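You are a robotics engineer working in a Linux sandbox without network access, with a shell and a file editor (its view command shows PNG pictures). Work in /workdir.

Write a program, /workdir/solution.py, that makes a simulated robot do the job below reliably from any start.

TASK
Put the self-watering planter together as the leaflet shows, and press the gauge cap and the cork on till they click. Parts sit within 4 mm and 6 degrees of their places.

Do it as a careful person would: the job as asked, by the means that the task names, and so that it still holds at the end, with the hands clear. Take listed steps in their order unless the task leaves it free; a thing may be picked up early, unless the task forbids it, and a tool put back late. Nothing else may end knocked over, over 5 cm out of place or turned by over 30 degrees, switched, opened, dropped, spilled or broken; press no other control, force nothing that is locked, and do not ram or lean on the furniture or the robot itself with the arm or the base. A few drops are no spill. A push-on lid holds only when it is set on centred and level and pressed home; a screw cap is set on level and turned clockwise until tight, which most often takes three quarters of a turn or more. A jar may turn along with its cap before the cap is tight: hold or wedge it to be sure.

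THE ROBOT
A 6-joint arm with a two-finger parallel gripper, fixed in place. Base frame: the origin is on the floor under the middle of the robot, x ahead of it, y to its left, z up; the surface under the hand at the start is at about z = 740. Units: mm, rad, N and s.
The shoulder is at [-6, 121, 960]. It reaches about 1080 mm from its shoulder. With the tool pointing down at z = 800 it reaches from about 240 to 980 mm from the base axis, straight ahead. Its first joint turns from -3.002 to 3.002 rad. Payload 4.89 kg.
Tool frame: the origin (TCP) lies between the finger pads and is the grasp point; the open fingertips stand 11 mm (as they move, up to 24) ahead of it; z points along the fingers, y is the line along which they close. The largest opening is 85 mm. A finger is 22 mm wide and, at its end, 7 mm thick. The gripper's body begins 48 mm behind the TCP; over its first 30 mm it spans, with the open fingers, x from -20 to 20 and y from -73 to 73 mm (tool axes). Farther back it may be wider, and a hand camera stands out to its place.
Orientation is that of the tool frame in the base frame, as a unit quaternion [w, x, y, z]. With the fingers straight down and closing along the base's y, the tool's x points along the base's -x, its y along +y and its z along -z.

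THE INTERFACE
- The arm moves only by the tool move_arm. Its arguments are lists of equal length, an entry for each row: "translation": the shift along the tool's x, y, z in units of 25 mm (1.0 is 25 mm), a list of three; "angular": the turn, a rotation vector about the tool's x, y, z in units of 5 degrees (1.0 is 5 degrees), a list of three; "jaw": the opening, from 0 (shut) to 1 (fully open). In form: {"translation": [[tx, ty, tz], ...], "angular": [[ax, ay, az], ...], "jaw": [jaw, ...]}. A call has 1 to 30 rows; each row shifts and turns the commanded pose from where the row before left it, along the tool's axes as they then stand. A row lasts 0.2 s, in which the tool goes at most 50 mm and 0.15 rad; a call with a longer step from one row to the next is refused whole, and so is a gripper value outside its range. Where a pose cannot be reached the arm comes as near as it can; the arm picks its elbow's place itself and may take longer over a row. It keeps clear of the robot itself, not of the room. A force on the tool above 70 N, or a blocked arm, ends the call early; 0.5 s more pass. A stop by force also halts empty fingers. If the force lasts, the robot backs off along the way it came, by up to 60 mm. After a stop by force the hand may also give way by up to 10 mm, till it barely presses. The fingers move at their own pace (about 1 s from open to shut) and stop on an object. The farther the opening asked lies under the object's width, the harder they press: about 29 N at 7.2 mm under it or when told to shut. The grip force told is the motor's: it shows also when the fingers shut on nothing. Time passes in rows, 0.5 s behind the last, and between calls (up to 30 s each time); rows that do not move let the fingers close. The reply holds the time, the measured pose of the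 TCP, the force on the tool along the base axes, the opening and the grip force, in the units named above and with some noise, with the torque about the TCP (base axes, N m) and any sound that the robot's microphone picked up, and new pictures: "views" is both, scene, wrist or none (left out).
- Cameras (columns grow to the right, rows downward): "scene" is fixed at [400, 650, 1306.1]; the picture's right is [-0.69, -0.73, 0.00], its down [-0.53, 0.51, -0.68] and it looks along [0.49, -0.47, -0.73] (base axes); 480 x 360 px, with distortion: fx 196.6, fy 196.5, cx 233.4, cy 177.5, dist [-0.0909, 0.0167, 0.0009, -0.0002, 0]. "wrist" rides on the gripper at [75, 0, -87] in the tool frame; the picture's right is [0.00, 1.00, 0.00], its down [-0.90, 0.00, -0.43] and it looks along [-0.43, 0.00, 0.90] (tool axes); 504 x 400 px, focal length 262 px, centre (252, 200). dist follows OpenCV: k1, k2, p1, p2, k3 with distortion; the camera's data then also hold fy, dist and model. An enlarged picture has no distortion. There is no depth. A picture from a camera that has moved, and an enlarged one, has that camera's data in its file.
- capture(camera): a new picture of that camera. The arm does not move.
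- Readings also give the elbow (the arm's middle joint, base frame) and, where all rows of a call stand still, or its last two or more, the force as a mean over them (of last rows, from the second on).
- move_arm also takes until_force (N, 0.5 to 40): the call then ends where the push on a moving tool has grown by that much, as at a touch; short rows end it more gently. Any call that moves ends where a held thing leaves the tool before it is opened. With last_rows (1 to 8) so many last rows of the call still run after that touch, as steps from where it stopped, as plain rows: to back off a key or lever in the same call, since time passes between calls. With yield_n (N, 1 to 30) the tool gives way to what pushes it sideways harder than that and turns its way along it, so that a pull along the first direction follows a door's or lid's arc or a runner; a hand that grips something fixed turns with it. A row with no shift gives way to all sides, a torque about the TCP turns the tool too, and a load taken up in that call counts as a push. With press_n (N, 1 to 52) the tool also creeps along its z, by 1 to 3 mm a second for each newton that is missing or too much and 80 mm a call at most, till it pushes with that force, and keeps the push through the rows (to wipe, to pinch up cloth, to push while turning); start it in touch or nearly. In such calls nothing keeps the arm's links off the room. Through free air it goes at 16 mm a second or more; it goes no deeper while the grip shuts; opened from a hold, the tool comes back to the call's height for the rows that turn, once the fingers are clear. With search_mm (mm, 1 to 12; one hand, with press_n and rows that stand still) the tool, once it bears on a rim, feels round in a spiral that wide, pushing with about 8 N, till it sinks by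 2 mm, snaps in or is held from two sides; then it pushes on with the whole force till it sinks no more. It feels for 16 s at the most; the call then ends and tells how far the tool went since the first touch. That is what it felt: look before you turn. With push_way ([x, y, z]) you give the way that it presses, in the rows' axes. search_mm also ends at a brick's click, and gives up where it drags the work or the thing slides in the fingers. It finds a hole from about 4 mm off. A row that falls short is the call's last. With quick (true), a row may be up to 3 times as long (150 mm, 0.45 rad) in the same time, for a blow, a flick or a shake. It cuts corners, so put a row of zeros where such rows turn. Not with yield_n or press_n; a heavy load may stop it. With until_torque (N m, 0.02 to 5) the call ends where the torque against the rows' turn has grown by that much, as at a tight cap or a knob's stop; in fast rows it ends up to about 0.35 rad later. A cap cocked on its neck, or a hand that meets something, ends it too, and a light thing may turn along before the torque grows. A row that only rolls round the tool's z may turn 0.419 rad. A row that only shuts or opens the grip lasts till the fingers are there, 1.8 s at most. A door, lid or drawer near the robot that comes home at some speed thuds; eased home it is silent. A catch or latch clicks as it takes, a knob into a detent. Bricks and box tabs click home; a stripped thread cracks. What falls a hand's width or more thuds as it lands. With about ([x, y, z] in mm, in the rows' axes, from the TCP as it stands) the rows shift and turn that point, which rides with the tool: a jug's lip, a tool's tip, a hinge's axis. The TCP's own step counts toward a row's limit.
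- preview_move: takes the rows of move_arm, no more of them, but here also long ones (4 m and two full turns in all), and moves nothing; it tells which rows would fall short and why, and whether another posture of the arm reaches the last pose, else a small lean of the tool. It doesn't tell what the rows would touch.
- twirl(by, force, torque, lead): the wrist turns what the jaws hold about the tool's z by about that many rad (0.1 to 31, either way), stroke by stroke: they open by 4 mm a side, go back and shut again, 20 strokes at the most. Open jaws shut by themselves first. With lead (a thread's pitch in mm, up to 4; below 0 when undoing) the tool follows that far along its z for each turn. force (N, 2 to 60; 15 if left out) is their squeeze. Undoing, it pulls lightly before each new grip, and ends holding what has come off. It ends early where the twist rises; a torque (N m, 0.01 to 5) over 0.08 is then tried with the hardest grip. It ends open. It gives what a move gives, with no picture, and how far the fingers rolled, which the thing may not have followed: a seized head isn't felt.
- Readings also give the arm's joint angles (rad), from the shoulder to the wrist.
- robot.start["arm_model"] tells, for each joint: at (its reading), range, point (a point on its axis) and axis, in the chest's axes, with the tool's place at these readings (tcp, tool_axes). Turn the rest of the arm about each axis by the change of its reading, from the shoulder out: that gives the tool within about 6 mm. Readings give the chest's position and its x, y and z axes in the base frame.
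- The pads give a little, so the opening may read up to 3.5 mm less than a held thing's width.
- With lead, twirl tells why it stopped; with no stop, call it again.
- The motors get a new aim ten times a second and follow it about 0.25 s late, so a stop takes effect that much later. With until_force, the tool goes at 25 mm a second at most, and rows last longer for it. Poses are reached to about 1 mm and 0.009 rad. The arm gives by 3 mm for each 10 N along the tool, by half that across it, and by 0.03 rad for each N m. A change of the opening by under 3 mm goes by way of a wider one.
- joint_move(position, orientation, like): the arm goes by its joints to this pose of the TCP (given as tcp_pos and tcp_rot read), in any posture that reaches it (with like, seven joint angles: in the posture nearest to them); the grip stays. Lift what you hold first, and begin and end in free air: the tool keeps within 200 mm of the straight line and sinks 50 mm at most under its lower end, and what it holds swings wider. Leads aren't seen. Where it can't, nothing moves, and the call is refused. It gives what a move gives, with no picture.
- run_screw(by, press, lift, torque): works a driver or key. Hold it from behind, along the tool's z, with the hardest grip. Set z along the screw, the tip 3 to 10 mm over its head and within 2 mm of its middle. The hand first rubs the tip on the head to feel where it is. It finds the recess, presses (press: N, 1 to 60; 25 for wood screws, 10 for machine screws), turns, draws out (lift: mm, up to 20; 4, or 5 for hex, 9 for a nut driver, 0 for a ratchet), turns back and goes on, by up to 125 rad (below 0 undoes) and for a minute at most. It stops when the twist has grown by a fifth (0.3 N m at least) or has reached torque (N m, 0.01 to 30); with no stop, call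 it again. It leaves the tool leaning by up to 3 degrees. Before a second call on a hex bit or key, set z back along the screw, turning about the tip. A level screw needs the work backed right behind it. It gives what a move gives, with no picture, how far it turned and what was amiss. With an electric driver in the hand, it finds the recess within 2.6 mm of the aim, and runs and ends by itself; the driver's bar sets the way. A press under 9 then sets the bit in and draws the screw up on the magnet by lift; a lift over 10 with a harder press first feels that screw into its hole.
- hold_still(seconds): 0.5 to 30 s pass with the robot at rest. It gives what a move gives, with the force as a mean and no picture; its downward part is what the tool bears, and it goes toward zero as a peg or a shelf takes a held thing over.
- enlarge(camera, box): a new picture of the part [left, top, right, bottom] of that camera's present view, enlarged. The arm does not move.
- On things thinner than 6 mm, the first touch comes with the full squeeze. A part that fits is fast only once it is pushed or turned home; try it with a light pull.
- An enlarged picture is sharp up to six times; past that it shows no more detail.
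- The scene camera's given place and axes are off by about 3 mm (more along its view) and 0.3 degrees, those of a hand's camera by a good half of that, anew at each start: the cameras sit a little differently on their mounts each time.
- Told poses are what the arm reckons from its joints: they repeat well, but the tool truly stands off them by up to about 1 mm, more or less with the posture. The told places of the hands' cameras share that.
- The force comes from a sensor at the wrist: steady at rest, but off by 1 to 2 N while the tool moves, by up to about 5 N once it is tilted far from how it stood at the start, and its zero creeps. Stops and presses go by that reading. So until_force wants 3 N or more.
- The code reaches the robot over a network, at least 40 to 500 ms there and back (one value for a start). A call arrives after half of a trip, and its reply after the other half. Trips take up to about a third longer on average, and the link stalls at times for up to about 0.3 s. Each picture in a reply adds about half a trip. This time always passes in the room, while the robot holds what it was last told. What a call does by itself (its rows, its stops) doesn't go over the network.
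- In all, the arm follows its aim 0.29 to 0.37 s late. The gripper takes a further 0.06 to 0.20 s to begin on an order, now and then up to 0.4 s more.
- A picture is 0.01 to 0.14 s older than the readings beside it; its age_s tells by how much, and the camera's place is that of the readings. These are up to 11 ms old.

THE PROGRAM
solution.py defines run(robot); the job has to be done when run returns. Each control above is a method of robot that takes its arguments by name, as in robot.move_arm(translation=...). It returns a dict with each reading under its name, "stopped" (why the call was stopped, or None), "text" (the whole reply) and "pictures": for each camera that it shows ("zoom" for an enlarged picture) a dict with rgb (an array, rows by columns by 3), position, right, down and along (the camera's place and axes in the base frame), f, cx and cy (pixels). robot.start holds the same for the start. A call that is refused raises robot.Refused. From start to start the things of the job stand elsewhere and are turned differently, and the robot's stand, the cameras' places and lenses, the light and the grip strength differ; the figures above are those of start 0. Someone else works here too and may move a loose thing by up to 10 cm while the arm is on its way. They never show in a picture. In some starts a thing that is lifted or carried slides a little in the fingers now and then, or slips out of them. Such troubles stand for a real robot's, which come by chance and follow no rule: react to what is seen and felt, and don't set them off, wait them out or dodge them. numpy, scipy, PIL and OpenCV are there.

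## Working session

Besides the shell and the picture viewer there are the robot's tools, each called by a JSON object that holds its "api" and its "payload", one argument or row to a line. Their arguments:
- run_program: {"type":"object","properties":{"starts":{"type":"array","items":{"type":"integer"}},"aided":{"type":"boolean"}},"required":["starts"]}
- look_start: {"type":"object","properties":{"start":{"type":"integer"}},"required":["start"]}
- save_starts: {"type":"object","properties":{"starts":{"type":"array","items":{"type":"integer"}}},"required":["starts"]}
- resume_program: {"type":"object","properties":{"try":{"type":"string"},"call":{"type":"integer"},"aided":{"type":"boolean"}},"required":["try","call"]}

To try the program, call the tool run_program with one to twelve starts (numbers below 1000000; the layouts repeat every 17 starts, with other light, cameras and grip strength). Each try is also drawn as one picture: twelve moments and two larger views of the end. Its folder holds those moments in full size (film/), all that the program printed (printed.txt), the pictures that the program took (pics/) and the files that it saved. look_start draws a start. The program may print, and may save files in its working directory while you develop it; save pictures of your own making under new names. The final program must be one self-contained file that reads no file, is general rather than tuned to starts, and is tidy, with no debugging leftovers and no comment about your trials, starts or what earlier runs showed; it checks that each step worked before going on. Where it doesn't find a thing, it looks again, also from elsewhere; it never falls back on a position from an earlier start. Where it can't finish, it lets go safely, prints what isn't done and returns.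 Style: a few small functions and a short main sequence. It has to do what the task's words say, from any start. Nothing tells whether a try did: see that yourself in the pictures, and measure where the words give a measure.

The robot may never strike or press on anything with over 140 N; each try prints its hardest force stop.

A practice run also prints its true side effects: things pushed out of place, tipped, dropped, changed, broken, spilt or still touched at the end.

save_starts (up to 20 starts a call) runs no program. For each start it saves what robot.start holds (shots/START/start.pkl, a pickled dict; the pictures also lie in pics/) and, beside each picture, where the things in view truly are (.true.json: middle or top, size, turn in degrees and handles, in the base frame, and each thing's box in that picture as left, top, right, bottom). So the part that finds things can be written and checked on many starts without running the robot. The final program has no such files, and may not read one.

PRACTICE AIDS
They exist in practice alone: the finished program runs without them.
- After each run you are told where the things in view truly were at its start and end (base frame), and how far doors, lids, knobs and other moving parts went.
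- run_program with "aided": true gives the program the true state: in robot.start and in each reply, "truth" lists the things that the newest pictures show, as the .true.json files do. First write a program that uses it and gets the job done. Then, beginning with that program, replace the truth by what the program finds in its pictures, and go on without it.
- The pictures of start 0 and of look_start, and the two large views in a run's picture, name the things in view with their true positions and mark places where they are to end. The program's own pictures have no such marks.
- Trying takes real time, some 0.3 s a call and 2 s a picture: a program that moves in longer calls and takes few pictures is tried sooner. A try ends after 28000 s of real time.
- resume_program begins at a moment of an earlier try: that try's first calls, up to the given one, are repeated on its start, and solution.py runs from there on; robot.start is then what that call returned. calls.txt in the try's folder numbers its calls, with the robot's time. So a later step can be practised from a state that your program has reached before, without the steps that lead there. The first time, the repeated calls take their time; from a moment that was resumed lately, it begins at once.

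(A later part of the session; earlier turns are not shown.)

```bash
cd /workdir && cat src/a_parts.py src/c_arm.py
```

```text
"""Puts the self-watering planter together in the leaflet's order.

Each part is found in the hand camera's pictures by its colour and outline, gripped,
measured again in the fingers, lowered into its place by touch and checked there.
Lengths are in mm, angles in degrees, poses are 4 x 4 matrices in the base frame.
"""
from dataclasses import dataclass
from itertools import combinations, islice, product

import cv2
import numpy as np
from scipy.optimize import least_squares
from scipy.spatial.transform import Rotation

TABLE = 740.0


class Trouble(Exception):
    """A step did not work out."""


# ---------------------------------------------------------------- poses

def shift(x=0.0, y=0.0, z=0.0):
    pose = np.eye(4)
    pose[:3, 3] = x, y, z
    return pose


def turn(yaw=0.0, pitch=0.0, roll=0.0):
    pose = np.eye(4)
    pose[:3, :3] = Rotation.from_euler("ZYX", [yaw, pitch, roll], degrees=True).as_matrix()
    return pose


def nudge(step):
    """The pose for three shifts and a rotation vector."""
    pose = shift(*step[:3])
    pose[:3, :3] = Rotation.from_rotvec(step[3:], degrees=True).as_matrix()
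    return pose


def place_of(pose):
    return pose[:3, 3]


def yaw_of(pose):
    return np.degrees(np.arctan2(-pose[0, 1], pose[1, 1]))


def lean_of(pose):
    return np.degrees(np.arccos(np.clip(pose[2, 2], -1, 1)))


def apply(pose, points):
    return np.asarray(points, float) @ pose[:3, :3].T + pose[:3, 3]


def wrap(angle):
    return (angle + 180) % 360 - 180


inv = np.linalg.inv


# ---------------------------------------------------------------- the parts' shapes

@dataclass
class Lathe:
    """A profile of (radius, height) pairs, swept round a point or round a core rectangle."""
    profile: list
    core: tuple = (0, 0)
    x: float = 0
    hollow: bool = False
    sharp: bool = True    # its edges are where the profile says
    tinted: bool = True   # it has the colour that the part is known by

    def __post_init__(self):
        self.r, self.z = np.array(self.profile, float).T

    def radius_of(self, points):
        dx = np.abs(points[..., 0] - self.x) - self.core[0]
        dy = np.abs(points[..., 1]) - self.core[1]
        return np.hypot(np.maximum(dx, 0), np.maximum(dy, 0))

    def contains(self, points, grow):
        z = points[..., 2]
        within = self.radius_of(points) < np.interp(z, self.z, self.r) + (-grow if self.hollow else grow)
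        return within & (z > self.z[0] - grow) & (z < self.z[-1] + grow)

    def distance(self, points):
        """From the cylinder or box that encloses it."""
        side = self.radius_of(points) - self.r.max()
        end = np.maximum(points[..., 2] - self.z[-1], self.z[0] - points[..., 2])
        return np.minimum(np.maximum(side, end), 0) + np.hypot(np.maximum(side, 0), np.maximum(end, 0))

    def track(self):
        """Points round the core, and the outward direction at each."""
        hx, hy = self.core
        if not hx:
            angle = np.linspace(0, 2 * np.pi, int(np.clip(4 * self.r.max(), 24, 64)), endpoint=False)
            out = np.stack([np.cos(angle), np.sin(angle), 0 * angle], 1)
            return 0 * out + [self.x, 0, 0], out
        rows = [(self.x + x, s * hy, 0, 0, s, 0) for s in (1, -1) for x in np.linspace(-hx, hx, 40)]
        rows += [(self.x + s * hx, y, 0, s, 0, 0) for s in (1, -1) for y in np.linspace(-hy, hy, 16)]
        return np.hsplit(np.array(rows, float), 2)

    def faces(self):
        """The outward (radial, upward) normals of the underside, each wall and the top."""
        walls = np.stack([np.diff(self.z), -np.diff(self.r)], 1) * (-1 if self.hollow else 1)
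        return np.vstack([[0, -1], walls / np.linalg.norm(walls, axis=1)[:, None], [0, 1]])

    def rims(self, eye):
        """Points and tangents of the level edges that stand out when seen from eye."""
        base, out = self.track()
        faces = self.faces()
        for r, z, pair in zip(self.r, self.z, zip(faces, faces[1:])):
            points = base + r * out + [0, 0, z]
            ray = eye - points
            lower, upper = (n[0] * (ray * out).sum(1) + n[1] * ray[:, 2] > 0 for n in pair)
            crease = pair[0] @ pair[1] < 0.9 and min(abs(pair[0][1]), abs(pair[1][1])) < 0.3
            shows = (lower | upper) if crease else (lower != upper)
            yield points[shows], np.cross([0, 0, 1], out[shows])

    def flanks(self, eye):
        """Points and tangents of the walls' outlines as seen from eye."""
        centres = {(self.x + a * self.core[0], b * self.core[1]) for a in (1, -1) for b in (1, -1)}
        for (x, y), ((r0, z0), (r1, z1)) in product(centres, zip(self.profile, self.profile[1:])):
            away, bearing = np.hypot(eye[0] - x, eye[1] - y), np.arctan2(eye[1] - y, eye[0] - x)
            if z1 - z0 < 5 or abs(cosine := (r0 + (r1 - r0) * (eye[2] - z0) / (z1 - z0)) / (away + 1e-6)) > 0.9:
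                continue
            for angle in bearing + np.arccos(cosine) * np.array([1, -1]):
                ends = np.array([[x + r * np.cos(angle), y + r * np.sin(angle), z] for r, z in ((r0, z0), (r1, z1))])
                if self.radius_of(ends[0]) > r0 - 0.01:
                    points = np.linspace(*ends, int((z1 - z0) / 2) + 2)[1:-1]
                    yield points, 0 * points + (ends[1] - ends[0]) / (z1 - z0)


def bore(profile, **where):
    return Lathe(profile, hollow=True, **where)


def pot(height):
    return [Lathe([(20.5, 0), (24, 42), (28.5, 42), (28.5, 57), (27.6, 58)]),
            bore([(25.5, 54), (25.5, 58)]),
            Lathe([(8, 58.5), (20, 68), (17, height - 12), (5, height)], sharp=False, tinted=False)]


SHAPES = {
    "trough": [Lathe([(12, 0), (12, 74), (11, 75)], core=(143, 33)),
               bore([(6, 7), (6, 73.5), (7.5, 75)], core=(143, 33))],
    "cradle": [Lathe([(5.5, 7), (5.5, 12)], core=(95, 15), x=-40), bore([(1.5, 7), (1.5, 12)], core=(95, 15), x=-40)],
    "leaflet": [Lathe([(1, -3), (1, 0)], core=(209, 147.5))],
    "cover": [Lathe([(11, 8), (12, 9), (12, 17), (11, 18)], core=(143, 33)),
              Lathe([(5, 0), (5, 8)], core=(143, 33), sharp=False),
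              Lathe([(17, 18), (17, 36)], x=83), bore([(12, 0), (12, 35), (13, 36)], x=83),
              *(bore([(25.5, 0), (25.5, 16.5), (27, 18)], x=x) for x in (-108, -40, 28)),
              bore([(11.5, 0), (11.5, 16.5), (13, 18)], x=128)],
    "wick": [Lathe([(2, 1), (2, 35), (0.2, 37)], core=(93, 13))],
    "holder": [Lathe([(4, 0), (4, 35), (3, 36)], core=(56, 20.5)),
               bore([(8, 6), (8, 35), (9, 36)], x=32), bore([(12, 6), (12, 35), (13, 36)], x=-32)],
    "blue": pot(99), "orange": pot(83), "green": pot(110),
    "float": [Lathe([(6, 0), (7, 1), (7, 31), (2.8, 34)], tinted=False),
              Lathe([(2.8, 34), (2.8, 83), (6.5, 87), (6.5, 110.5), (5.9, 112.4), (5, 113.9), (5, 114)])],
    "cork": [Lathe([(10.5, 0), (11.8, 3), (11.8, 13), (16, 13), (16, 26), (15.4, 27.9), (14.5, 29)])],
    "tube": [Lathe([(10, 0), (11, 1), (11, 70), (15.5, 70), (15.5, 88), (11, 88), (11, 96)]),
             bore([(8.5, 4), (8.5, 96)])],
    "cap": [Lathe([(15.5, 0), (15.5, 46), (12, 51)]), bore([(11.4, 0), (11.4, 46)])],
}
CLEAR = ("cap",)


def is_round(name):
    return not SHAPES[name][0].core[0]


def solid(lathes, points, grow):
    """Which points, given in the shape's frame, lie in its material."""
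    inside = np.zeros(points.shape[:-1], bool)
    for lathe in lathes:
        within = lathe.contains(points, grow)
        inside = inside & ~within if lathe.hollow else inside | within
    return inside


def distance(name, pose, points):
    local = apply(inv(pose), points)
    return np.min([lathe.distance(local) for lathe in SHAPES[name] if not lathe.hollow], axis=0)


def corners(name, pose):
    """Points that span the part."""
    spans = [(lathe.track(), r, z) for lathe in SHAPES[name] if not lathe.hollow for r, z in lathe.profile]
    return apply(pose, np.vstack([(base + r * out + [0, 0, z])[::3] for (base, out), r, z in spans]))


def resting(name, lean):
    """The part's pose on a level surface through the origin, when it leans by that much."""
    return shift(z=-corners(name, turn(pitch=lean))[:, 2].min()) @ turn(pitch=lean)


# ---------------------------------------------------------------- the hand's shape

def tip_lead(width):
    """How far the fingertips stand ahead of the TCP."""
    return np.interp(width, [0, 30, 56, 70, 85], [24, 23, 19.5, 16, 11])


def finger_boxes(width):
    """The fingers and the palm, as (low corner, high corner) in the tool frame."""
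    tip, pad = tip_lead(width), width / 2
    knuckle = np.interp(width, [0, 30, 85], [63, 69, 74])
    side = [((-11, pad, tip - 8), (11, pad + 8, tip)),
            ((-11, pad, tip - 40), (11, pad + 14, tip - 8)),
            ((-15, pad, tip - 58), (15, pad + 31, tip - 40)),
            ((-20, pad, -75), (20, (pad + 31 + knuckle) / 2, max(tip - 58, -48))),
            ((-20, 0, -105), (20, knuckle, -58))]
    mirrored = [((a[0], -b[1], a[2]), (b[0], -a[1], b[2])) for a, b in side]
    return side + mirrored + [((-20, -40, -105), (20, 40, -54))]


BODY_BOXES = [((-40, -40, -200), (40, 40, -85)), ((-66, -16, -140), (-35, 16, -75)),
              ((40, -15, -130), (102, 15, -70))]


def box_points(box, spacing):
    axes = [np.linspace(a, b, int(np.ceil((b - a) / spacing)) + 1) for a, b in zip(*box)]
    return np.stack(np.meshgrid(*axes), -1).reshape(-1, 3)


# ---------------------------------------------------------------- the arm

SHOULDER = np.array([60.0, 0.0, 960.0])
DOWN = turn(pitch=180)
OPEN = 85.0


def posture(tool):
    """For a pose of the tool: the first and the last joint's angle, and the centres of the three wrist joints."""
    wrist = apply(tool, (0, 0, -242))
    x, y, _ = wrist - SHOULDER
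    swing = np.degrees(np.arctan2(y, x) - np.arcsin(134 / max(np.hypot(x, y), 134)))
    side = turn(swing)[:3, 1]
    link = np.cross(side, tool[:3, 2])
    link *= 100 / np.linalg.norm(link)
    roll = np.degrees(np.arctan2(link @ tool[:3, 1], link @ tool[:3, 0]))
    return swing, roll, np.array([wrist, wrist + link, wrist + link - 134 * side])


def reachable(tool):
    _, roll, joints = posture(tool)
    outer, _, inner = joints - SHOULDER
    return np.linalg.norm(inner) < 805 and np.hypot(*outer[:2]) > 280 and abs(roll) < 165


def raised(tool, height):
    """The pose at that height or higher, drawn towards the base as far as the reach asks."""
    tool = shift(z=max(height - tool[2, 3], 0)) @ tool
    inward = shift(*(SHOULDER - place_of(tool))[:2] / 80)
    while not reachable(tool) and np.hypot(*tool[:2, 3]) > 600:
        tool = inward @ tool
    return tool


def heading(tool):
    """The tool's yaw, counted the way that the wrist turns to get there."""
    swing, roll, _ = posture(tool)
    return swing + roll + wrap(yaw_of(tool) - swing - roll)


def between(start, goal, pace):
    """Poses up to goal, pace mm apart at most."""
    yaws = heading(start), heading(goal)
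    first, last = (Rotation.from_matrix((turn(-yaw) @ p)[:3, :3]) for yaw, p in zip(yaws, (start, goal)))
    lean, way = (first.inv() * last).as_rotvec(), place_of(goal) - place_of(start)
    angle = abs(yaws[1] - yaws[0]) + np.degrees(np.linalg.norm(lean))
    count = int(max(np.linalg.norm(way) / pace, angle / min(pace, 7.5))) + 1
    for share in np.arange(1, count + 1) / count:
        pose = shift(*(place_of(start) + share * way)) @ turn(yaws[0] + share * (yaws[1] - yaws[0]))
        pose[:3, :3] = pose[:3, :3] @ (first * Rotation.from_rotvec(share * lean)).as_matrix()
        yield pose


def hand_points(opening):
    fingers = [box_points(box, 8) for box in finger_boxes(opening)]
    return np.vstack(fingers + [box_points(box, 16) for box in BODY_BOXES])


def clearance(tool, points, things):
    """The least gap between the things and the wrist or the points that ride with the tool."""
    world, joints = apply(tool, points), posture(tool)[2]
    gaps = [joints[:, 2].min() - TABLE - 70]
    for name, pose in things.items():
        gaps.append(distance(name, pose, joints).min() - 70)
        if distance(name, pose, world[::40]).min() < 110:
            gaps.append(distance(name, pose, world).min())
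    return min(gaps)


class Hand:
    """The gripper with its camera; part names what it holds, and held is that part's pose in the tool frame."""

    def __init__(self, robot):
        self.robot, self.opening, self.mount = robot, OPEN, np.eye(4)
        self.part, self.held, self.clicked = None, None, False
        self.note(robot.start)
        self.lens = View(robot.start["pictures"]["wrist"], self.pose, self.width, self.mount)
        self.eye = inv(self.pose) @ self.lens.camera

    def note(self, reply):
        self.pose = shift(*reply["tcp_pos"])
        self.pose[:3, :3] = Rotation.from_quat(np.roll(reply["tcp_rot"], -1)).as_matrix()
        self.width = reply["width"]
        self.clicked |= any(sound in str(reply.get("heard")) for sound in ("snap", "click"))
        if self.part and (self.width < 4 or "left the tool" in str(reply["stopped"])):
            self.part = None
            raise Trouble("it slipped out of the fingers")

    def load(self):
        """What it holds, as a scene of its own."""
        return {self.part: self.pose @ self.held} if self.part else {}

    def points(self):
        """Points that span the hand and what it holds, in the tool frame."""
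        points = hand_points(max(self.width, self.opening))
        return np.vstack([points, corners(self.part, self.held)]) if self.part else points

    def follow(self, poses, **options):
        """Runs one row for each pose; tells why it stopped, if it did."""
        steps = [inv(a) @ b for a, b in zip([self.pose, *poses], poses)]
        for rows in (steps[k:k + 30] for k in range(0, len(steps), 30)):
            turns = Rotation.from_matrix(np.array(rows)[:, :3, :3]).as_rotvec(degrees=True)
            try:
                reply = self.robot.move_arm(
                    translation=[(place_of(row) / 25).tolist() for row in rows], angular=(turns / 5).tolist(),
                    jaw=[self.opening / OPEN] * len(rows), **options)
            except self.robot.Refused as refusal:
                raise Trouble(f"a move was refused ({refusal})") from None
            self.note(reply)
            if reply["stopped"]:
                return reply["stopped"]
        return None

    def move(self, *goals, pace=40):
        """Goes through the goals in free air and comes to rest at the last."""
        for _ in range(3):
            legs = zip([self.pose, *goals], goals)
            stopped = self.follow([pose for leg in legs for pose in between(*leg, pace)] + [goals[-1]])
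            miss = np.linalg.norm(place_of(self.pose) - place_of(goals[-1]))
            if stopped or miss > 25:
                raise Trouble(f"the arm was stopped on its way ({stopped or 'out of reach'})")
            if miss < 1.5:
                return
            goals = goals[-1:]

    def lift(self, rise):
        self.move(raised(self.pose, self.pose[2, 3] + rise), pace=15)

    def travel(self, goal, things):
        """Up, across and down, at the lowest height at which hand and load pass well clear."""
        points = self.points()
        for height in range(900, 1200, 25):
            way = raised(self.pose, height), raised(goal, height)
            if all(clearance(pose, points, things) > 30 for pose in [way[0], *between(*way, 30)]):
                break
        self.move(*way, goal)

    def feel(self, goal, pace, force=6):
        """Goes towards goal; tells whether it touched something first."""
        return bool(self.follow(list(between(self.pose, goal, pace)), until_force=force))

    def press(self, force, rows, **options):
        """Presses straight down."""
        self.follow([self.pose] * rows, press_n=force, push_way=(-self.pose[2, :3]).tolist(), **options)

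    def grip(self, opening):
        self.part, self.opening = None, float(min(opening, OPEN))
        self.follow([self.pose] * 2)

    def look(self, points=None, margin=10):
        """A picture, enlarged round the points if any are given."""
        size = self.lens.size
        low, span = 0 * size, size
        if points is not None:
            camera = self.pose @ self.eye @ self.mount
            pixels = np.clip(self.lens.pixels(points, camera), 0, size)
            border = margin * self.lens.f / np.linalg.norm(points.mean(0) - place_of(camera))
            span = size * np.clip(((np.ptp(pixels, axis=0) + 2 * border) / size).max(), 0.25, 1)
            low = np.clip((pixels.min(0) + pixels.max(0) - span) / 2, 0, size - span)
        reply = self.robot.enlarge(camera="wrist", box=np.rint([*low, *(low + span)]).astype(int).tolist())
        return View(reply["pictures"]["zoom"], self.pose, self.width, self.mount)
```

```bash
cd /workdir && cat src/d_job.py
```

```text
# ---------------------------------------------------------------- knowing where things are

AREA = np.array([(230, -400), (1150, 850)])
STATIONS = [(470, 420), (470, 0), (760, -20), (720, 440)]
LOOKS = (0, 70, -70)
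THINGS = ["trough", "leaflet", "cover", "wick", "holder", "blue", "orange", "green", "float", "cork", "tube", "cap"]
# the leans at which a fallen part comes to rest
FALLEN = {"green": [79], "orange": [79], "blue": [79], "tube": [86.5], "float": [0, 63, 90, 117],
          "cap": [90, 180], "cork": [68, 90, 180]}


class Scene(dict):
    """The things' poses by name, with the table's outline and the parts that make up the planter."""

    def __init__(self):
        super().__init__()
        self.table, self.planter = None, ["trough"]

    def without(self, *names):
        return {name: pose for name, pose in self.items() if name not in names}

    def anchor(self):
        """The part by which the planter is measured."""
        return "cover" if "cover" in self.planter else "trough"

    def standing(self, name):
        """How a thing stands, relative to the table under it."""
        heights = {"float": 6, "cover": 69 * ("cover" in self.planter)}
        return LEAFLET if name == "leaflet" else shift(z=heights.get(name, 0))

    def put(self, name, pose):
        """Notes a thing's pose; the planter keeps its ends, and its parts go along with it."""
        if name in self.planter and name in self:
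            change = pose @ turn(180 * (pose[:3, 0] @ self[name][:3, 0] < 0)) @ inv(self[name])
            self.update({part: change @ self[part] for part in self.planter})
        else:
            self[name] = pose


def roomiest(options, room, enough):
    """The first option with enough room, else the one with the most; and its room."""
    best = None
    for option in options:
        gap = room(option)
        if best is None or gap > best[1]:
            best = option, gap
        if gap >= enough:
            break
    return best or (None, -np.inf)


def view_from(hand, things, x, y, height, yaw, points=None):
    """A picture from above that place, from the given height or as much higher as the things ask."""
    hand.opening = 0 if hand.part else OPEN
    tools = (raised(shift(x, y) @ turn(yaw) @ DOWN, z) for z in np.arange(height, 1150, 25))
    hand.travel(roomiest(tools, lambda tool: clearance(tool, hand.points(), things), 30)[0], things)
    view = hand.look(points)
    for name, pose in hand.load().items():
        view.mask(view.free, corners(name, pose))
    return view


def survey(hand, scene, yaw, missing=()):
    """Looks over the table and notes where the known things and the missing ones stand; returns the pictures."""
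    hand.move(raised(hand.pose, 1130))
    views = [view_from(hand, scene, x, y, 1130, yaw) for x, y in STATIONS]
    if scene.table is None:
        scene.table = table_outline(views, AREA)
    for name in THINGS:
        if name in missing or name in scene and (name not in scene.planter or name == scene.anchor()):
            others = scene.without(name, *scene.planter[:3] * (name in scene.planter))
            pose = recognise(views, name, [scene.standing(name)], others, scene.table, AREA)
            if pose is not None:
                scene.put(name, pose)
    return views


def explore(hand, scene):
    """Finds every thing, looking from other sides for any that doesn't show."""
    for yaw in LOOKS:
        survey(hand, scene, yaw, THINGS)
        if len(scene) == len(THINGS):
            return
    if "trough" not in scene:
        raise Trouble("the trough is not to be seen")


def calibrate(hand, scene):
    """Corrects the camera's told place by measuring the trough from several sides; finds the cradle's end."""
    pose, others = scene["trough"], scene.without("trough")
    sightings = []
    for yaw in (-90, 0, 90, -45, 45, -110, 110):
        x, y, _ = apply(shift(*place_of(pose)) @ turn(yaw), (-35, 0, 0))
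        view = view_from(hand, scene, x, y, 1050, yaw)
        seen, _ = fit([view], "trough", pose, others, shift(*place_of(pose)), (10, 10, 7, 0, 0, 2), 8)
        sightings.append((view, seen))
        for group in combinations(sightings, 3):
            terms = np.vstack([np.hstack([np.eye(3)[:, :2], -view.camera[:3, :3]]) for view, _ in group])
            places = np.hstack([place_of(seen) - (0, 0, TABLE) for _, seen in group])
            solution = np.linalg.lstsq(terms, places, rcond=None)[0]
            if np.abs(terms @ solution - places).max() < 0.9:
                hand.mount = shift(*solution[2:])
                pose = shift(*solution[:2], TABLE) @ turn(yaw_of(group[0][1]))
                view = hand.look()
                scene["trough"] = max(pose, pose @ turn(180), key=lambda p: agreement([view], "cradle", p, {}))
                return
    raise Trouble("the trough can't be measured")


def track(hand, scene, name):
    """Measures a thing afresh from where the hand is; tells whether it is still about where it was."""
    pose, others = scene[name], scene.without(name) | hand.load()
    pose, share = fit([hand.look(corners(name, pose), 12)], name, pose, others, *leeway(name, pose, 8))
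    if share > 0.45:
        scene.put(name, pose)
    return share > 0.45


def locate(hand, scene, name):
    """Looks all over the table for a lost part, then closely at how it lies; tells whether it was found."""
    rests = [scene.standing(name)] + [resting(name, lean) for lean in FALLEN.get(name, [])]
    views, ruled_out = [], {}
    for yaw in LOOKS:
        views += survey(hand, scene, yaw)
        guess = recognise(views, name, rests, scene | ruled_out, scene.table, AREA)
        if guess is None:
            continue
        low, high = np.percentile(corners(name, guess), [0, 100], axis=0) + [[-25, -25, 0], [25, 25, 0]]
        x, y, _ = (low + high) / 2
        close = [view_from(hand, scene, x, y, 950, np.degrees(np.arctan2(y, x)) + side, box_points((low, high), 500))
                 for side in (-100, -10, 80)]
        pose = recognise(close, name, rests, scene, scene.table, np.array([low[:2] - 30, high[:2] + 30]))
        if pose is not None and agreement(close, name, pose, scene) > 0.4:
            scene[name] = pose
            return True
        ruled_out = {name: guess}
    return False


# ---------------------------------------------------------------- choosing a grip

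@dataclass
class Step:
    """How a part goes onto its base, and how it is held."""
    base: str
    seat: tuple             # x and z of the part's place, in the base's frame
    entry: float            # the part first meets its base this far above its place
    width: float            # the opening with the part held
    height: float           # of the fingertips above the part's underside
    holds: tuple = tuple((0, side) for side in range(0, 360, 15))  # where along it, and from which side
    aside: tuple = (0, 0)   # in the tool frame: from there the camera sees past the part to its base
    slack: float = 8        # once it is this near its place, nothing can hold it up
    clicks: bool = False


STEPS = {
    "wick": Step("trough", (-40, 7), 68, 30, 28, ((-10, 0), (10, 180), (-30, 0), (30, 180)), (0, 90), 3),
    "cover": Step("trough", (0, 69), 6, 21, 6, ((-6, 90), (-6, 270)), (-70, 0), 3),
    "green": Step("cover", (-108, -24), 42, 56.4, 46),
    "orange": Step("cover", (-40, -24), 42, 56.4, 44),
    "blue": Step("cover", (28, -24), 42, 56.4, 44),
    "tube": Step("cover", (128, -52), 70, 30.4, 72),
    "float": Step("tube", (0, 4), 92, 12.5, 97),
    "cap": Step("tube", (0, 88), 8, 30.4, 20, clicks=True),
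    "cork": Step("cover", (83, 22), 14, 31.4, 15.5, clicks=True),
}
SPARE = 20


def seat_of(scene, name):
    step = STEPS[name]
    return scene[step.base] @ shift(x=step.seat[0], z=step.seat[1])


def grip_at(name, spot, height, side, tilt):
    """The tool's pose, in the part's frame, that pinches it there."""
    return shift(x=spot, z=height) @ turn(side, tilt) @ DOWN @ shift(z=6 - tip_lead(STEPS[name].width))


def upright_grips(name, pose):
    """Grips for a part that stands; the plainest come first."""
    step = STEPS[name]
    holds = sorted(step.holds, key=lambda hold: (abs(hold[0]), abs(wrap(yaw_of(pose) + hold[1] - 45))))
    for tilt in (0, -8, 8, -16, 16, -24, 24, -32, 32):
        height = step.height + 6 * np.cos(np.radians(tilt)) + 11 * np.sin(np.radians(abs(tilt)))
        yield from (grip_at(name, spot, height, side, tilt) for spot, side in holds)


def turning_grips(name, pose, lean):
    """Grips for a fallen part that is to be set down at that lean; those that tilt the hand least come first."""
    fingertips = box_points(finger_boxes(STEPS[name].width)[0], 50)
    options = []
    for side, tilt in product(range(0, 360, 30), range(-160, 161, 8)):
        grip = grip_at(name, 0, STEPS[name].height + 6, side, tilt)
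        tool = pose @ grip
        steepest = 180 - min(lean_of(tool), lean_of(turn(pitch=lean) @ turn(-side) @ grip))
        if abs(tool[2, 1]) < 0.2 and steepest < 75:
            rise = max(TABLE + 3 - apply(tool, fingertips)[:, 2].min(), 0)
            options.append((steepest, inv(pose) @ shift(z=rise) @ tool))
    return [grip for _, grip in sorted(options, key=lambda option: option[0])]


def room_at(tool, points, things, rise):
    """The least clearance on the way down to a pose; -inf if that is out of reach or in the table."""
    way = [shift(z=z) @ tool for z in np.linspace(0, rise, 4)]
    if not (reachable(way[0]) and reachable(way[-1])) or apply(tool, points)[:, 2].min() < TABLE + 1:
        return -np.inf
    return min(clearance(pose, points, things) for pose in way)


def placing(scene, name, held):
    """The tool's pose that brings a part, held like this, to its place; and the room there."""
    step, seat = STEPS[name], seat_of(scene, name)
    spins = range(0, 360, 90) if is_round(name) else (0, 180) if name == "wick" else (0,)
    tools = [seat @ turn(spin - is_round(name) * yaw_of(inv(held))) @ inv(held) for spin in spins]
    tools.sort(key=lambda tool: abs(wrap(yaw_of(tool) - yaw_of(seat) - 180)))
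    things, points = scene.without(name, "trough", "cover", "wick", step.base), hand_points(step.width + 7)
    return roomiest(tools, lambda tool: room_at(tool, points, things, step.entry + 30), 4)


def free_spot(scene, name, near):
    """A place on the table, near that point and in easy reach, with room for the part and the hand."""
    spots = box_points(((400, -300, TABLE + 30), (800, 700, TABLE + 30)), 25)
    spots = spots[np.hypot(spots[:, 0], spots[:, 1]) < 820]
    rooms = [[cv2.pointPolygonTest(scene.table, (x, y), True) for x, y, _ in spots]]
    rooms += [distance(other, pose, spots) for other, pose in scene.without(name).items()]
    lack = np.maximum(corners(name, np.eye(4))[:, 0].max() + 90 - np.min(rooms, axis=0), 0)
    x, y, _ = spots[np.argmin(10 * lack + np.linalg.norm(spots - near, axis=1))]
    return shift(x, y, TABLE)


def parking(scene, name, held, spot, lean):
    """The tool's pose that sets a part, held like this, down on that spot at that lean; and the room there."""
    rest = resting(name, lean) @ turn(-yaw_of(inv(held)))
    tools = [spot @ turn(spin) @ rest @ inv(held) for spin in range(0, 360, 30)]
    tools.sort(key=lambda tool: abs(posture(tool)[1]))
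    points = np.vstack([hand_points(STEPS[name].width + SPARE), corners(name, held @ inv(rest) @ shift(z=2) @ rest)])
    return roomiest(tools, lambda tool: room_at(tool, points, scene.without(name), 60), 20)


def choose_grip(scene, name, grips, destination):
    """The grip that leaves room both where the part is and where it is going."""
    points, things = hand_points(STEPS[name].width + SPARE), scene.without(name)

    def room(grip):
        gap = room_at(scene[name] @ grip, points, things, 75)
        return min(gap, 3 * destination(inv(grip))[1]) if gap > -3 else gap

    grip, gap = roomiest(grips, room, 12)
    if gap <= -3:
        del scene[name]
        raise Trouble("there is no room to take it")
    return grip


# ---------------------------------------------------------------- handling a part

def take(hand, scene, name, grip):
    """Grips a part and lifts it."""
    width = STEPS[name].width
    hand.opening = width + SPARE
    hand.travel(shift(z=75) @ scene[name] @ grip, scene)
    there = track(hand, scene, name)
    goal = scene.pop(name) @ grip
    if not there:
        raise Trouble("it is no longer where it was")
    hand.move(shift(z=45) @ goal)
    if not hand.feel(goal, 5):
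        hand.grip(0)
    if abs(hand.width - width) > 3:
        hand.grip(width + SPARE)
        hand.lift(75)
        raise Trouble("the fingers missed it")
    hand.part, hand.held, hand.clicked = name, inv(grip), False
    hand.lift(50)


def measure_held(hand, scene):
    """Notes how the part sits in the fingers now."""
    name, pose = hand.part, hand.pose @ hand.held
    pinch = hand.pose @ shift(z=tip_lead(hand.width) - 6)
    spread = (4, 0.3, 5, 0.3, 9, 0 if is_round(name) else 1)
    pose, _ = fit([hand.look(corners(name, pose))], name, pose, scene, pinch, spread, 8)
    hand.held = inv(hand.pose) @ pose


def set_down(hand, scene, spot, lean=0):
    """Sets the held part down on the table."""
    name = hand.part
    hand.travel(shift(z=60) @ parking(scene, name, hand.held, spot, lean)[0], scene)
    measure_held(hand, scene)
    goal = parking(scene, name, hand.held, spot, lean)[0]
    hand.travel(shift(z=30) @ goal, scene)
    hand.move(shift(z=12) @ goal, pace=10)
    hand.feel(shift(z=-12) @ goal, 1.5, 4)
    hand.grip(hand.width + SPARE)
    if lean == 0:
        scene[name] = spot @ turn(yaw_of(goal @ hand.held))
    hand.lift(75)


def stand_up(hand, scene, name):
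    """Stands a fallen part on its foot; one that is upside down is first laid on its side."""
    pose = scene[name]
    lean, spot = 90 * (lean_of(pose) > 140), free_spot(scene, name, place_of(pose))
    grips = turning_grips(name, pose, lean)
    take(hand, scene, name, choose_grip(scene, name, grips, lambda held: parking(scene, name, held, spot, lean)))
    set_down(hand, scene, spot, lean)


def bring(hand, scene, name):
    """Carries the held part over the planter and measures where that stands."""
    step = STEPS[name]
    for yaw in LOOKS:
        hand.travel(shift(z=step.entry + 120) @ placing(scene, name, hand.held)[0] @ shift(*step.aside), scene)
        if track(hand, scene, scene.anchor()):
            return
        survey(hand, scene, yaw)
    raise Trouble("the planter is not to be seen")


def insert(hand, step, goal, search):
    """Lowers the held part by touch and presses it on if it is to click; tells whether it got home."""
    def gap():
        return hand.pose[2, 3] - goal[2, 3]

    hand.move(shift(z=step.entry + 12) @ goal, shift(z=step.entry + 4) @ goal, pace=10)
    for force in (6, 9, 12):
        hand.feel(shift(z=-5) @ goal, 1.7, force)
        if gap() < (step.entry / 2 if step.clicks else 2):
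            break
    if search and gap() > min(step.slack, step.entry - 2):
        hand.press(12, 3, search_mm=2)
    if not step.clicks:
        return gap() < step.slack
    for force in (25, 40):
        if gap() < step.entry + 1:
            hand.press(force, 10)
        if hand.clicked:
            break
    return hand.clicked


def put_in(hand, scene, name):
    """Takes a standing part to its place and lets go of it there."""
    step = STEPS[name]
    grips = upright_grips(name, scene[name])
    take(hand, scene, name, choose_grip(scene, name, grips, lambda held: placing(scene, name, held)))
    for attempt in range(4):
        bring(hand, scene, name)
        hand.move(shift(z=step.entry + 30) @ placing(scene, name, hand.held)[0], pace=25)
        measure_held(hand, scene)
        goal = placing(scene, name, hand.held)[0]
        home = insert(hand, step, goal, search=attempt > 0)
        if home:
            hand.grip(step.width + 7)
        hand.lift(goal[2, 3] + step.entry + 40 - hand.pose[2, 3])
        if home:
            return
    raise Trouble("it won't go in")


def is_seated(hand, scene, name):
    """Looks at a part's place from two sides; tells whether the part sits there as it should."""
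    seat = seat_of(scene, name)
    points = corners(name, seat)
    views = [view_from(hand, scene, *place_of(seat)[:2], points[:, 2].max() + 90, yaw, points) for yaw in (90, 0)]
    middle = shift(*apply(seat, (0, 0, STEPS[name].height)))
    pose, share = fit(views, name, seat, scene, middle, (5, 5, 6, 4, 4, 0 if is_round(name) else 2), 8)
    if share < 0.5:
        return False
    off = np.linalg.norm(place_of(inv(middle) @ pose @ inv(seat) @ middle))
    seated = off < 4 and lean_of(pose) < 6 and (hand.clicked or not STEPS[name].clicks)
    scene[name] = seat if seated else pose
    return seated


# ---------------------------------------------------------------- the job

def free_hand(hand, scene):
    if hand.part:
        set_down(hand, scene, free_spot(scene, hand.part, place_of(hand.pose)))


def install(hand, scene, name):
    """Works on one part until it is seen in its place."""
    for _ in range(10):
        try:
            free_hand(hand, scene)
            found = name in scene or locate(hand, scene, name)
            if found and lean_of(scene[name]) > 30:
                stand_up(hand, scene, name)
                continue
            if found:
                put_in(hand, scene, name)
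            if is_seated(hand, scene, name):
                scene.planter.append(name)
                return
            if not found and name not in scene:
                break
        except Trouble as trouble:
            print(f"{name}: {trouble}")
    raise Trouble(f"the {name} could not be put in")


def withdraw(hand, scene):
    try:
        free_hand(hand, scene)
        hand.move(raised(hand.pose, 1050))
    except Trouble as trouble:
        print(f"while withdrawing: {trouble}")


def run(robot):
    hand, scene = Hand(robot), Scene()
    try:
        explore(hand, scene)
        calibrate(hand, scene)
        for name in STEPS:
            install(hand, scene, name)
    except Trouble as trouble:
        print(f"Stopped: {trouble}. Not done: {', '.join(name for name in STEPS if name not in scene.planter)}.")
    withdraw(hand, scene)
```

```bash
cd /workdir && cat src/b_see.py
```

```text
# ---------------------------------------------------------------- pictures

class View:
    """A hand camera picture, with its place, its colours against the table's, and the fingers masked."""

    def __init__(self, picture, tool, width, mount):
        self.told = shift(*picture["position"])
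        axes = np.stack([picture["right"], picture["down"], picture["along"]], 1)
        self.told[:3, :3] = Rotation.from_matrix(axes).as_matrix()
        self.camera = self.told @ mount
        self.f, self.centre = picture["f"], np.array([picture["cx"], picture["cy"]]) - 0.5
        rgb = cv2.GaussianBlur(picture["rgb"].astype(np.float32), (0, 0), 0.7)
        self.size = np.array(rgb.shape[1::-1])
        self.tones, self.tints = rgb + 15, 2 * (rgb - rgb.mean(2, keepdims=True)) + 100
        self.free = np.ones(rgb.shape[:2], np.uint8)
        for box in finger_boxes(width):
            self.mask(self.free, apply(tool, box_points(np.add(box, [[-1], [1]]), 200)))
        red, green, blue = np.log(rgb + 4).transpose(2, 0, 1)
        colour = np.dstack([(red + green + blue) / 3, red - green, green - blue])
        grey = (np.hypot(colour[..., 1] - 0.03, colour[..., 2] - 0.12) < 0.15) & (self.free > 0)
        self.colour = colour - (np.median(colour[grey], 0) if grey.any() else 0)

    def mask(self, image, points):
        hull = cv2.convexHull(np.clip(self.pixels(points), -9000, 9000).astype(np.int32))
        cv2.fillConvexPoly(image, hull, 0)
        cv2.polylines(image, [hull], True, 0, 3)

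    def pixels(self, points, camera=None):
        local = apply(inv(self.camera if camera is None else camera), points)
        return self.centre + self.f * local[..., :2] / np.maximum(local[..., 2:], 5)

    def scale(self, pose):
        """Pixels per mm at that place."""
        return self.f / np.linalg.norm(place_of(pose) - place_of(self.camera))


def sample(image, pixels):
    return cv2.remap(image, pixels.astype(np.float32), None, cv2.INTER_LINEAR)


# ---------------------------------------------------------------- fitting a shape to the edges in a picture

def visible_edges(view, name, pose, others):
    """Points and tangents, in the part's frame, of the edges that the view should show."""
    eye = apply(inv(pose), place_of(view.camera))
    pieces = [piece for lathe in SHAPES[name] if lathe.sharp
              for piece in (*lathe.rims(eye), *lathe.flanks(eye))]
    points, tangents = (np.vstack(column) for column in zip(*pieces))
    world = apply(pose, points)
    shown = sample(view.free, view.pixels(world)[None])[0] > 0
    rays = place_of(view.camera) - world
    steps = np.cumsum(np.linspace(1, 9, 28))[:, None, None]
    sight = world + steps * rays / np.linalg.norm(rays, axis=1)[:, None]
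    for other, other_pose in {**others, name: pose}.items():
        if other not in CLEAR and distance(other, other_pose, sight[::4, ::4]).min() < 25:
            grow = -0.4 if other == name else 0.7
            shown &= ~solid(SHAPES[other], apply(inv(other_pose), sight), grow).any(0)
    return points[shown], tangents[shown]


class Edges:
    """How strong an edge the picture has across each model edge point, within reach mm of it."""

    def __init__(self, view, name, pose, others, reach):
        self.view = view
        points, tangents = visible_edges(view, name, pose, others)
        pixels = view.pixels(apply(pose, points))
        along = view.pixels(apply(pose, points + 0.2 * tangents)) - pixels
        along /= np.linalg.norm(along, axis=1)[:, None] + 1e-9
        self.points, self.pixels, self.normals = points, pixels, along[:, ::-1] * [1, -1]
        self.scale = view.scale(pose)
        self.half = int(min(reach * self.scale, 150)) + 3
        self.strength = np.zeros((0, 2 * self.half + 1))
        if len(points):
            across = pixels[:, None] + self.normals[:, None] * np.arange(-self.half - 1, self.half + 2)[:, None]
            lanes = np.linspace(-1, 1, 5) * np.clip(0.7 * self.scale, 1, 4)
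            image = view.tints if name == "wick" else view.tones
            tones = np.array([sample(image, across + lane * along[:, None]) for lane in lanes])
            slopes, level = tones[:, :, 2:] - tones[:, :, :-2], tones.mean(0)[:, 1:-1] + 1
            seen = cv2.erode(sample(view.free, across), np.ones((1, 5), np.uint8))[:, 1:-1]
            self.slope = np.linalg.norm(slopes.mean(0), axis=2)
            step, clutter = (((x / level) ** 2).sum(2) for x in (slopes.mean(0), slopes.std(0)))
            peaks = self.slope >= cv2.dilate(self.slope, np.ones((1, 3), np.uint8))
            self.strength = seen * peaks * step / (step + 3 * clutter + 0.05 ** 2)

    def offsets(self, pose):
        """How far, in pixels, the points lie across their edges at another pose."""
        moved = self.view.pixels(apply(pose, self.points)) - self.pixels
        return (moved * self.normals).sum(1)

    def support(self, offsets, slack):
        """For rows of offsets: the summed strength of the edges that lie within about slack mm."""
        spread = self.strength.copy()
        width = max(slack * self.scale, 0.9)
        for k in range(1, min(int(2.5 * width) + 1, self.half)):
            faded = self.strength * np.exp(-0.5 * (k / width) ** 2)
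            spread[:, k:] = np.maximum(spread[:, k:], faded[:, :-k])
            spread[:, :-k] = np.maximum(spread[:, :-k], faded[:, k:])
        columns = np.clip(np.rint(offsets).astype(int) + self.half, 0, 2 * self.half)
        return spread[np.arange(len(spread)), columns].sum(-1)

    def nearest(self, slack):
        """The offset of the nearest strong edge at each point, and a weight for it."""
        columns = np.arange(-self.half, self.half + 1)
        merit = self.strength * np.exp(-0.5 * (columns / max(slack * self.scale, 1.2)) ** 2)
        rows, best = np.arange(len(merit)), np.clip(merit.argmax(1), 1, 2 * self.half - 1)
        left, top, right = (self.slope[rows, best + k] for k in (-1, 0, 1))
        fraction = np.clip(0.5 * (right - left) / (2 * top - left - right + 1e-6), -0.5, 0.5)
        return columns[best] + fraction, np.sqrt(merit[rows, best])


def trace(views, name, pose, others, reach):
    edges = [Edges(view, name, pose, others, reach) for view in views]
    return [e for e in edges if len(e.points) >= 8]


def matches(views, name, others, at, shares, scope):
    """Distinct trials within scope of the shares, those with the most edges under them first."""
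    pose, points = at(shares), corners(name, np.eye(4))
    nearby = [at(shares + 0.05 * scope * axis) for axis in np.eye(6)]
    sway = np.array([np.linalg.norm(apply(p, points) - apply(pose, points), axis=1).max() / 0.05 for p in nearby])
    reach = np.linalg.norm(sway)
    trials = np.random.default_rng(0).uniform(-1, 1, (3000, 6)) * (sway > 1e-6)
    trials[0] = 0
    total = -0.01 * np.linalg.norm(trials, axis=1)
    for edges in trace(views, name, pose, others, 1.3 * reach):
        rates = np.array([edges.offsets(p) / 0.05 for p in nearby])
        total += edges.support(trials @ rates, 0.02 * np.sum(sway > 0.1 * reach) * reach)
    while True:
        best = trials[total.argmax()]
        yield shares + scope * best
        total[np.linalg.norm((trials - best) * sway, axis=1) < 0.3 * reach] = -1


def polish(views, name, others, at, shares):
    """Least squares on the nearest edges; what they leave open stays as expected."""
    for slack in (0.7, 0.4, 0.3):
        found = [(e, *e.nearest(slack)) for e in trace(views, name, at(shares), others, 2)]

        def misfit(values):
            pose = at(values)
            gaps = [w * (e.offsets(pose) - offset) / max(0.12 * e.scale, 0.4) for e, offset, w in found]
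            return np.concatenate(gaps + [5 * values])

        shares = least_squares(misfit, shares, loss="soft_l1", ftol=1e-4).x
    return shares


def agreement(views, name, pose, others):
    """The share of the model's visible edges that the pictures bear out."""
    found = trace(views, name, pose, others, 2)
    count = sum(len(e.points) for e in found)
    return sum(e.support(np.zeros(len(e.points)), 0.4) for e in found) / max(count, 40)


def fit(views, name, pose, others, frame, spread, tries=4):
    """The best pose within about the spread (three shifts and three turns in frame), and its agreement."""
    def at(shares):
        return frame @ nudge(shares * spread) @ inv(frame) @ pose

    results = []
    for shares in islice(matches(views, name, others, at, np.zeros(6), 1), tries):
        for scope in (0.35, 0.12):
            shares = next(matches(views, name, others, at, shares, scope))
        shares = polish(views, name, others, at, shares)
        share = agreement(views, name, at(shares), others)
        results.append((share - 0.02 * np.linalg.norm(shares), at(shares), share))
    return max(results, key=lambda result: result[0])[1:]


# ---------------------------------------------------------------- searching the table

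# hue, its tolerance and the saturation of each coloured part, against the table's grey
COLOURS = {"wick": (36, 14, 0.5), "orange": (40, 18, 0.4), "cover": (60, 16, 0.3), "holder": (54, 18, 0.25),
           "cork": (24, 22, 0.22), "float": (4, 16, 0.5), "green": (140, 35, 0.18),
           "blue": (-118, 28, 0.22), "cap": (-152, 30, 0.1)}
# where along its axis a part is sliced to recognise it
MARKS = {"trough": [73], "leaflet": [0], "cover": [16], "wick": [34], "holder": [34], "blue": [54], "orange": [54],
         "green": [54], "float": [98], "cork": [25], "tube": [5, 30, 55, 78], "cap": [10, 47]}
LEAFLET = turn(roll=62) @ shift(y=148.5, z=3)
CELL = 2.0


def likeness(view, name):
    """How much each pixel looks like the part, from 0 to 1."""
    light, warm, yellow = view.colour.transpose(2, 0, 1)
    saturation = np.hypot(warm, yellow)
    if name in COLOURS:
        hue, tolerance, full = COLOURS[name]
        off = wrap(np.degrees(np.arctan2(yellow, warm)) - hue) / tolerance
        return np.clip(1.5 * saturation / full - 0.5, 0, 1) * np.exp(-0.5 * off ** 4)
    neutral = np.clip(2 - saturation / 0.12, 0, 1)
    if name == "table":
        return (saturation < 0.07) * (light > -0.9).astype(np.float32)
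    if name == "tube":
        return neutral * np.clip(-light - 0.2, 0, 1)
    return neutral * np.clip(light / 0.4 if name == "leaflet" else light + 0.3, 0, 1)


def cells(area, level):
    (x0, y0), (x1, y1) = area
    xs, ys = np.meshgrid(np.arange(x0, x1, CELL), np.arange(y0, y1, CELL))
    return np.dstack([xs, ys, 0 * xs + TABLE + level])


def from_above(views, name, grid, others):
    """The views' mean likeness on a level grid, and where any of them sees it."""
    total = count = 0
    for view in views:
        free = view.free.copy()
        for other, pose in others.items():
            points = corners(other, pose)
            if other not in CLEAR and points[:, 2].max() > grid[0, 0, 2]:
                view.mask(free, np.maximum(points, [-np.inf, -np.inf, grid[0, 0, 2]]))
        pixels = view.pixels(grid)
        weight = sample(free, pixels) / (((grid - place_of(view.camera)) / 500) ** 2).sum(2) ** 2
        total, count = total + weight * sample(likeness(view, name), pixels), count + weight
    return (total / np.maximum(count, 1e-6)).astype(np.float32), (count > 0).astype(np.float32)


def table_outline(views, area):
    """The convex outline of the grey table top."""
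    grid = cells(area, 0)
    grey = (from_above(views, "table", grid, {})[0] > 0.6).astype(np.uint8)
    _, labels, stats, _ = cv2.connectedComponentsWithStats(cv2.erode(grey, np.ones((7, 7), np.uint8)))
    top = labels == 1 + stats[1:, cv2.CC_STAT_AREA].argmax()
    return cv2.convexHull(grid[top][:, :2].astype(np.float32))[:, 0]


def has_heading(name, pose):
    return not is_round(name) or 15 < lean_of(pose) < 165


def stencils(name, rest, level):
    """For each heading that matters: the part's slice and a band round it, as two masks."""
    half = int(np.abs(corners(name, rest)[:, :2]).max() * 1.1 / CELL) + 10
    grid = box_points(((-half * CELL,) * 2 + (level,), (half * CELL,) * 2 + (level,)), CELL)
    local = apply(inv(rest), grid.reshape(2 * half + 1, -1, 3))
    holes_show = lean_of(rest) < 1 and name != "tube"
    lathes = [lathe for lathe in SHAPES[name] if lathe.tinted and (holes_show or not lathe.hollow)]
    body = solid(lathes, local, 5 if name == "leaflet" else 0.5).astype(np.uint8)
    gap = cv2.distanceTransform(1 - body, cv2.DIST_L2, 3) * CELL
    band = (gap > 2) & (gap < 12)
    if name == "leaflet":
        band &= local[..., 2] > -8
    for yaw in range(0, 360, 6) if has_heading(name, rest) else [0]:
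        spin = cv2.getRotationMatrix2D((half, half), -yaw, 1)
        yield yaw, *(cv2.warpAffine(m.astype(np.float32) / m.sum(), spin, body.shape) for m in (body, band))


def contrasts(views, name, rest, level, others, table, area):
    """For each heading: a map of how much the part's slice at that level stands out."""
    image, seen = from_above(views, name, cells(area, level), others)
    seen *= cv2.fillConvexPoly(0 * seen, ((table - area[0]) / CELL).astype(np.int32), 1)
    for yaw, *masks in stencils(name, rest, level):
        (inner, inner_seen), (outer, outer_seen) = (
            [cv2.filter2D(layer, -1, m, borderType=cv2.BORDER_CONSTANT) for layer in (image * seen, seen)]
            for m in masks)
        yield yaw, (inner / (inner_seen + 0.01) - outer / (outer_seen + 0.01)) * np.minimum(inner_seen, 2 * outer_seen)


def candidates(views, name, rest, others, table, area):
    """A few poses in the area for each sector of headings, with the contrast that the part would have there."""
    xs, ys, _ = cells(area, 0).transpose(2, 0, 1)
    levels = [8] if name == "leaflet" else [apply(rest, (0, 0, mark))[2] for mark in MARKS[name]]
    headings = zip(*(contrasts(views, name, rest, level, others, table, area) for level in levels))
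    while sector := list(islice(headings, 5)):
        layers = np.array([np.mean([layer for _, layer in slices], axis=0) for slices in sector])
        for _ in range(4):
            k, *cell = np.unravel_index(layers.argmax(), layers.shape)
            x, y = xs[tuple(cell)], ys[tuple(cell)]
            yield layers.max(), shift(x, y, TABLE) @ turn(sector[k][0][0]) @ rest
            layers[:, np.hypot(xs - x, ys - y) < 25] = -1


def recognise(views, name, rests, others, table, area):
    """The pose of a part that rests in one of these ways somewhere in the area, or None."""
    options = [option for rest in rests for option in candidates(views, name, rest, others, table, area)]
    score, found = 0, None
    for contrast, pose in sorted(options, key=lambda option: -option[0])[:40]:
        if contrast > max(0.12, 1.25 * score) and not clashes(name, pose, others):
            pose, share = fit(views, name, pose, others, *leeway(name, pose, 14), 1)
            score, found = max((score, found), (share * contrast, pose), key=lambda result: result[0])
    return found


def leeway(name, pose, reach):
    """A frame and a spread for fitting a part that may have moved on its support."""
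    frame = shift(*corners(name, pose).mean(0)) @ turn(yaw_of(pose))
    if is_round(name) and has_heading(name, pose):
        return frame, (reach, reach, 2, 0, 5, 1.3 * reach)
    return frame, (reach, reach, 0, 0, 0, 0 if is_round(name) else reach / 3)


def clashes(name, pose, others):
    points = corners(name, pose)
    points = np.vstack([points, points.mean(0)])
    return any(distance(other, at, points).min() < -8 for other, at in others.items()
               if {name, other} != {"float", "holder"})
```

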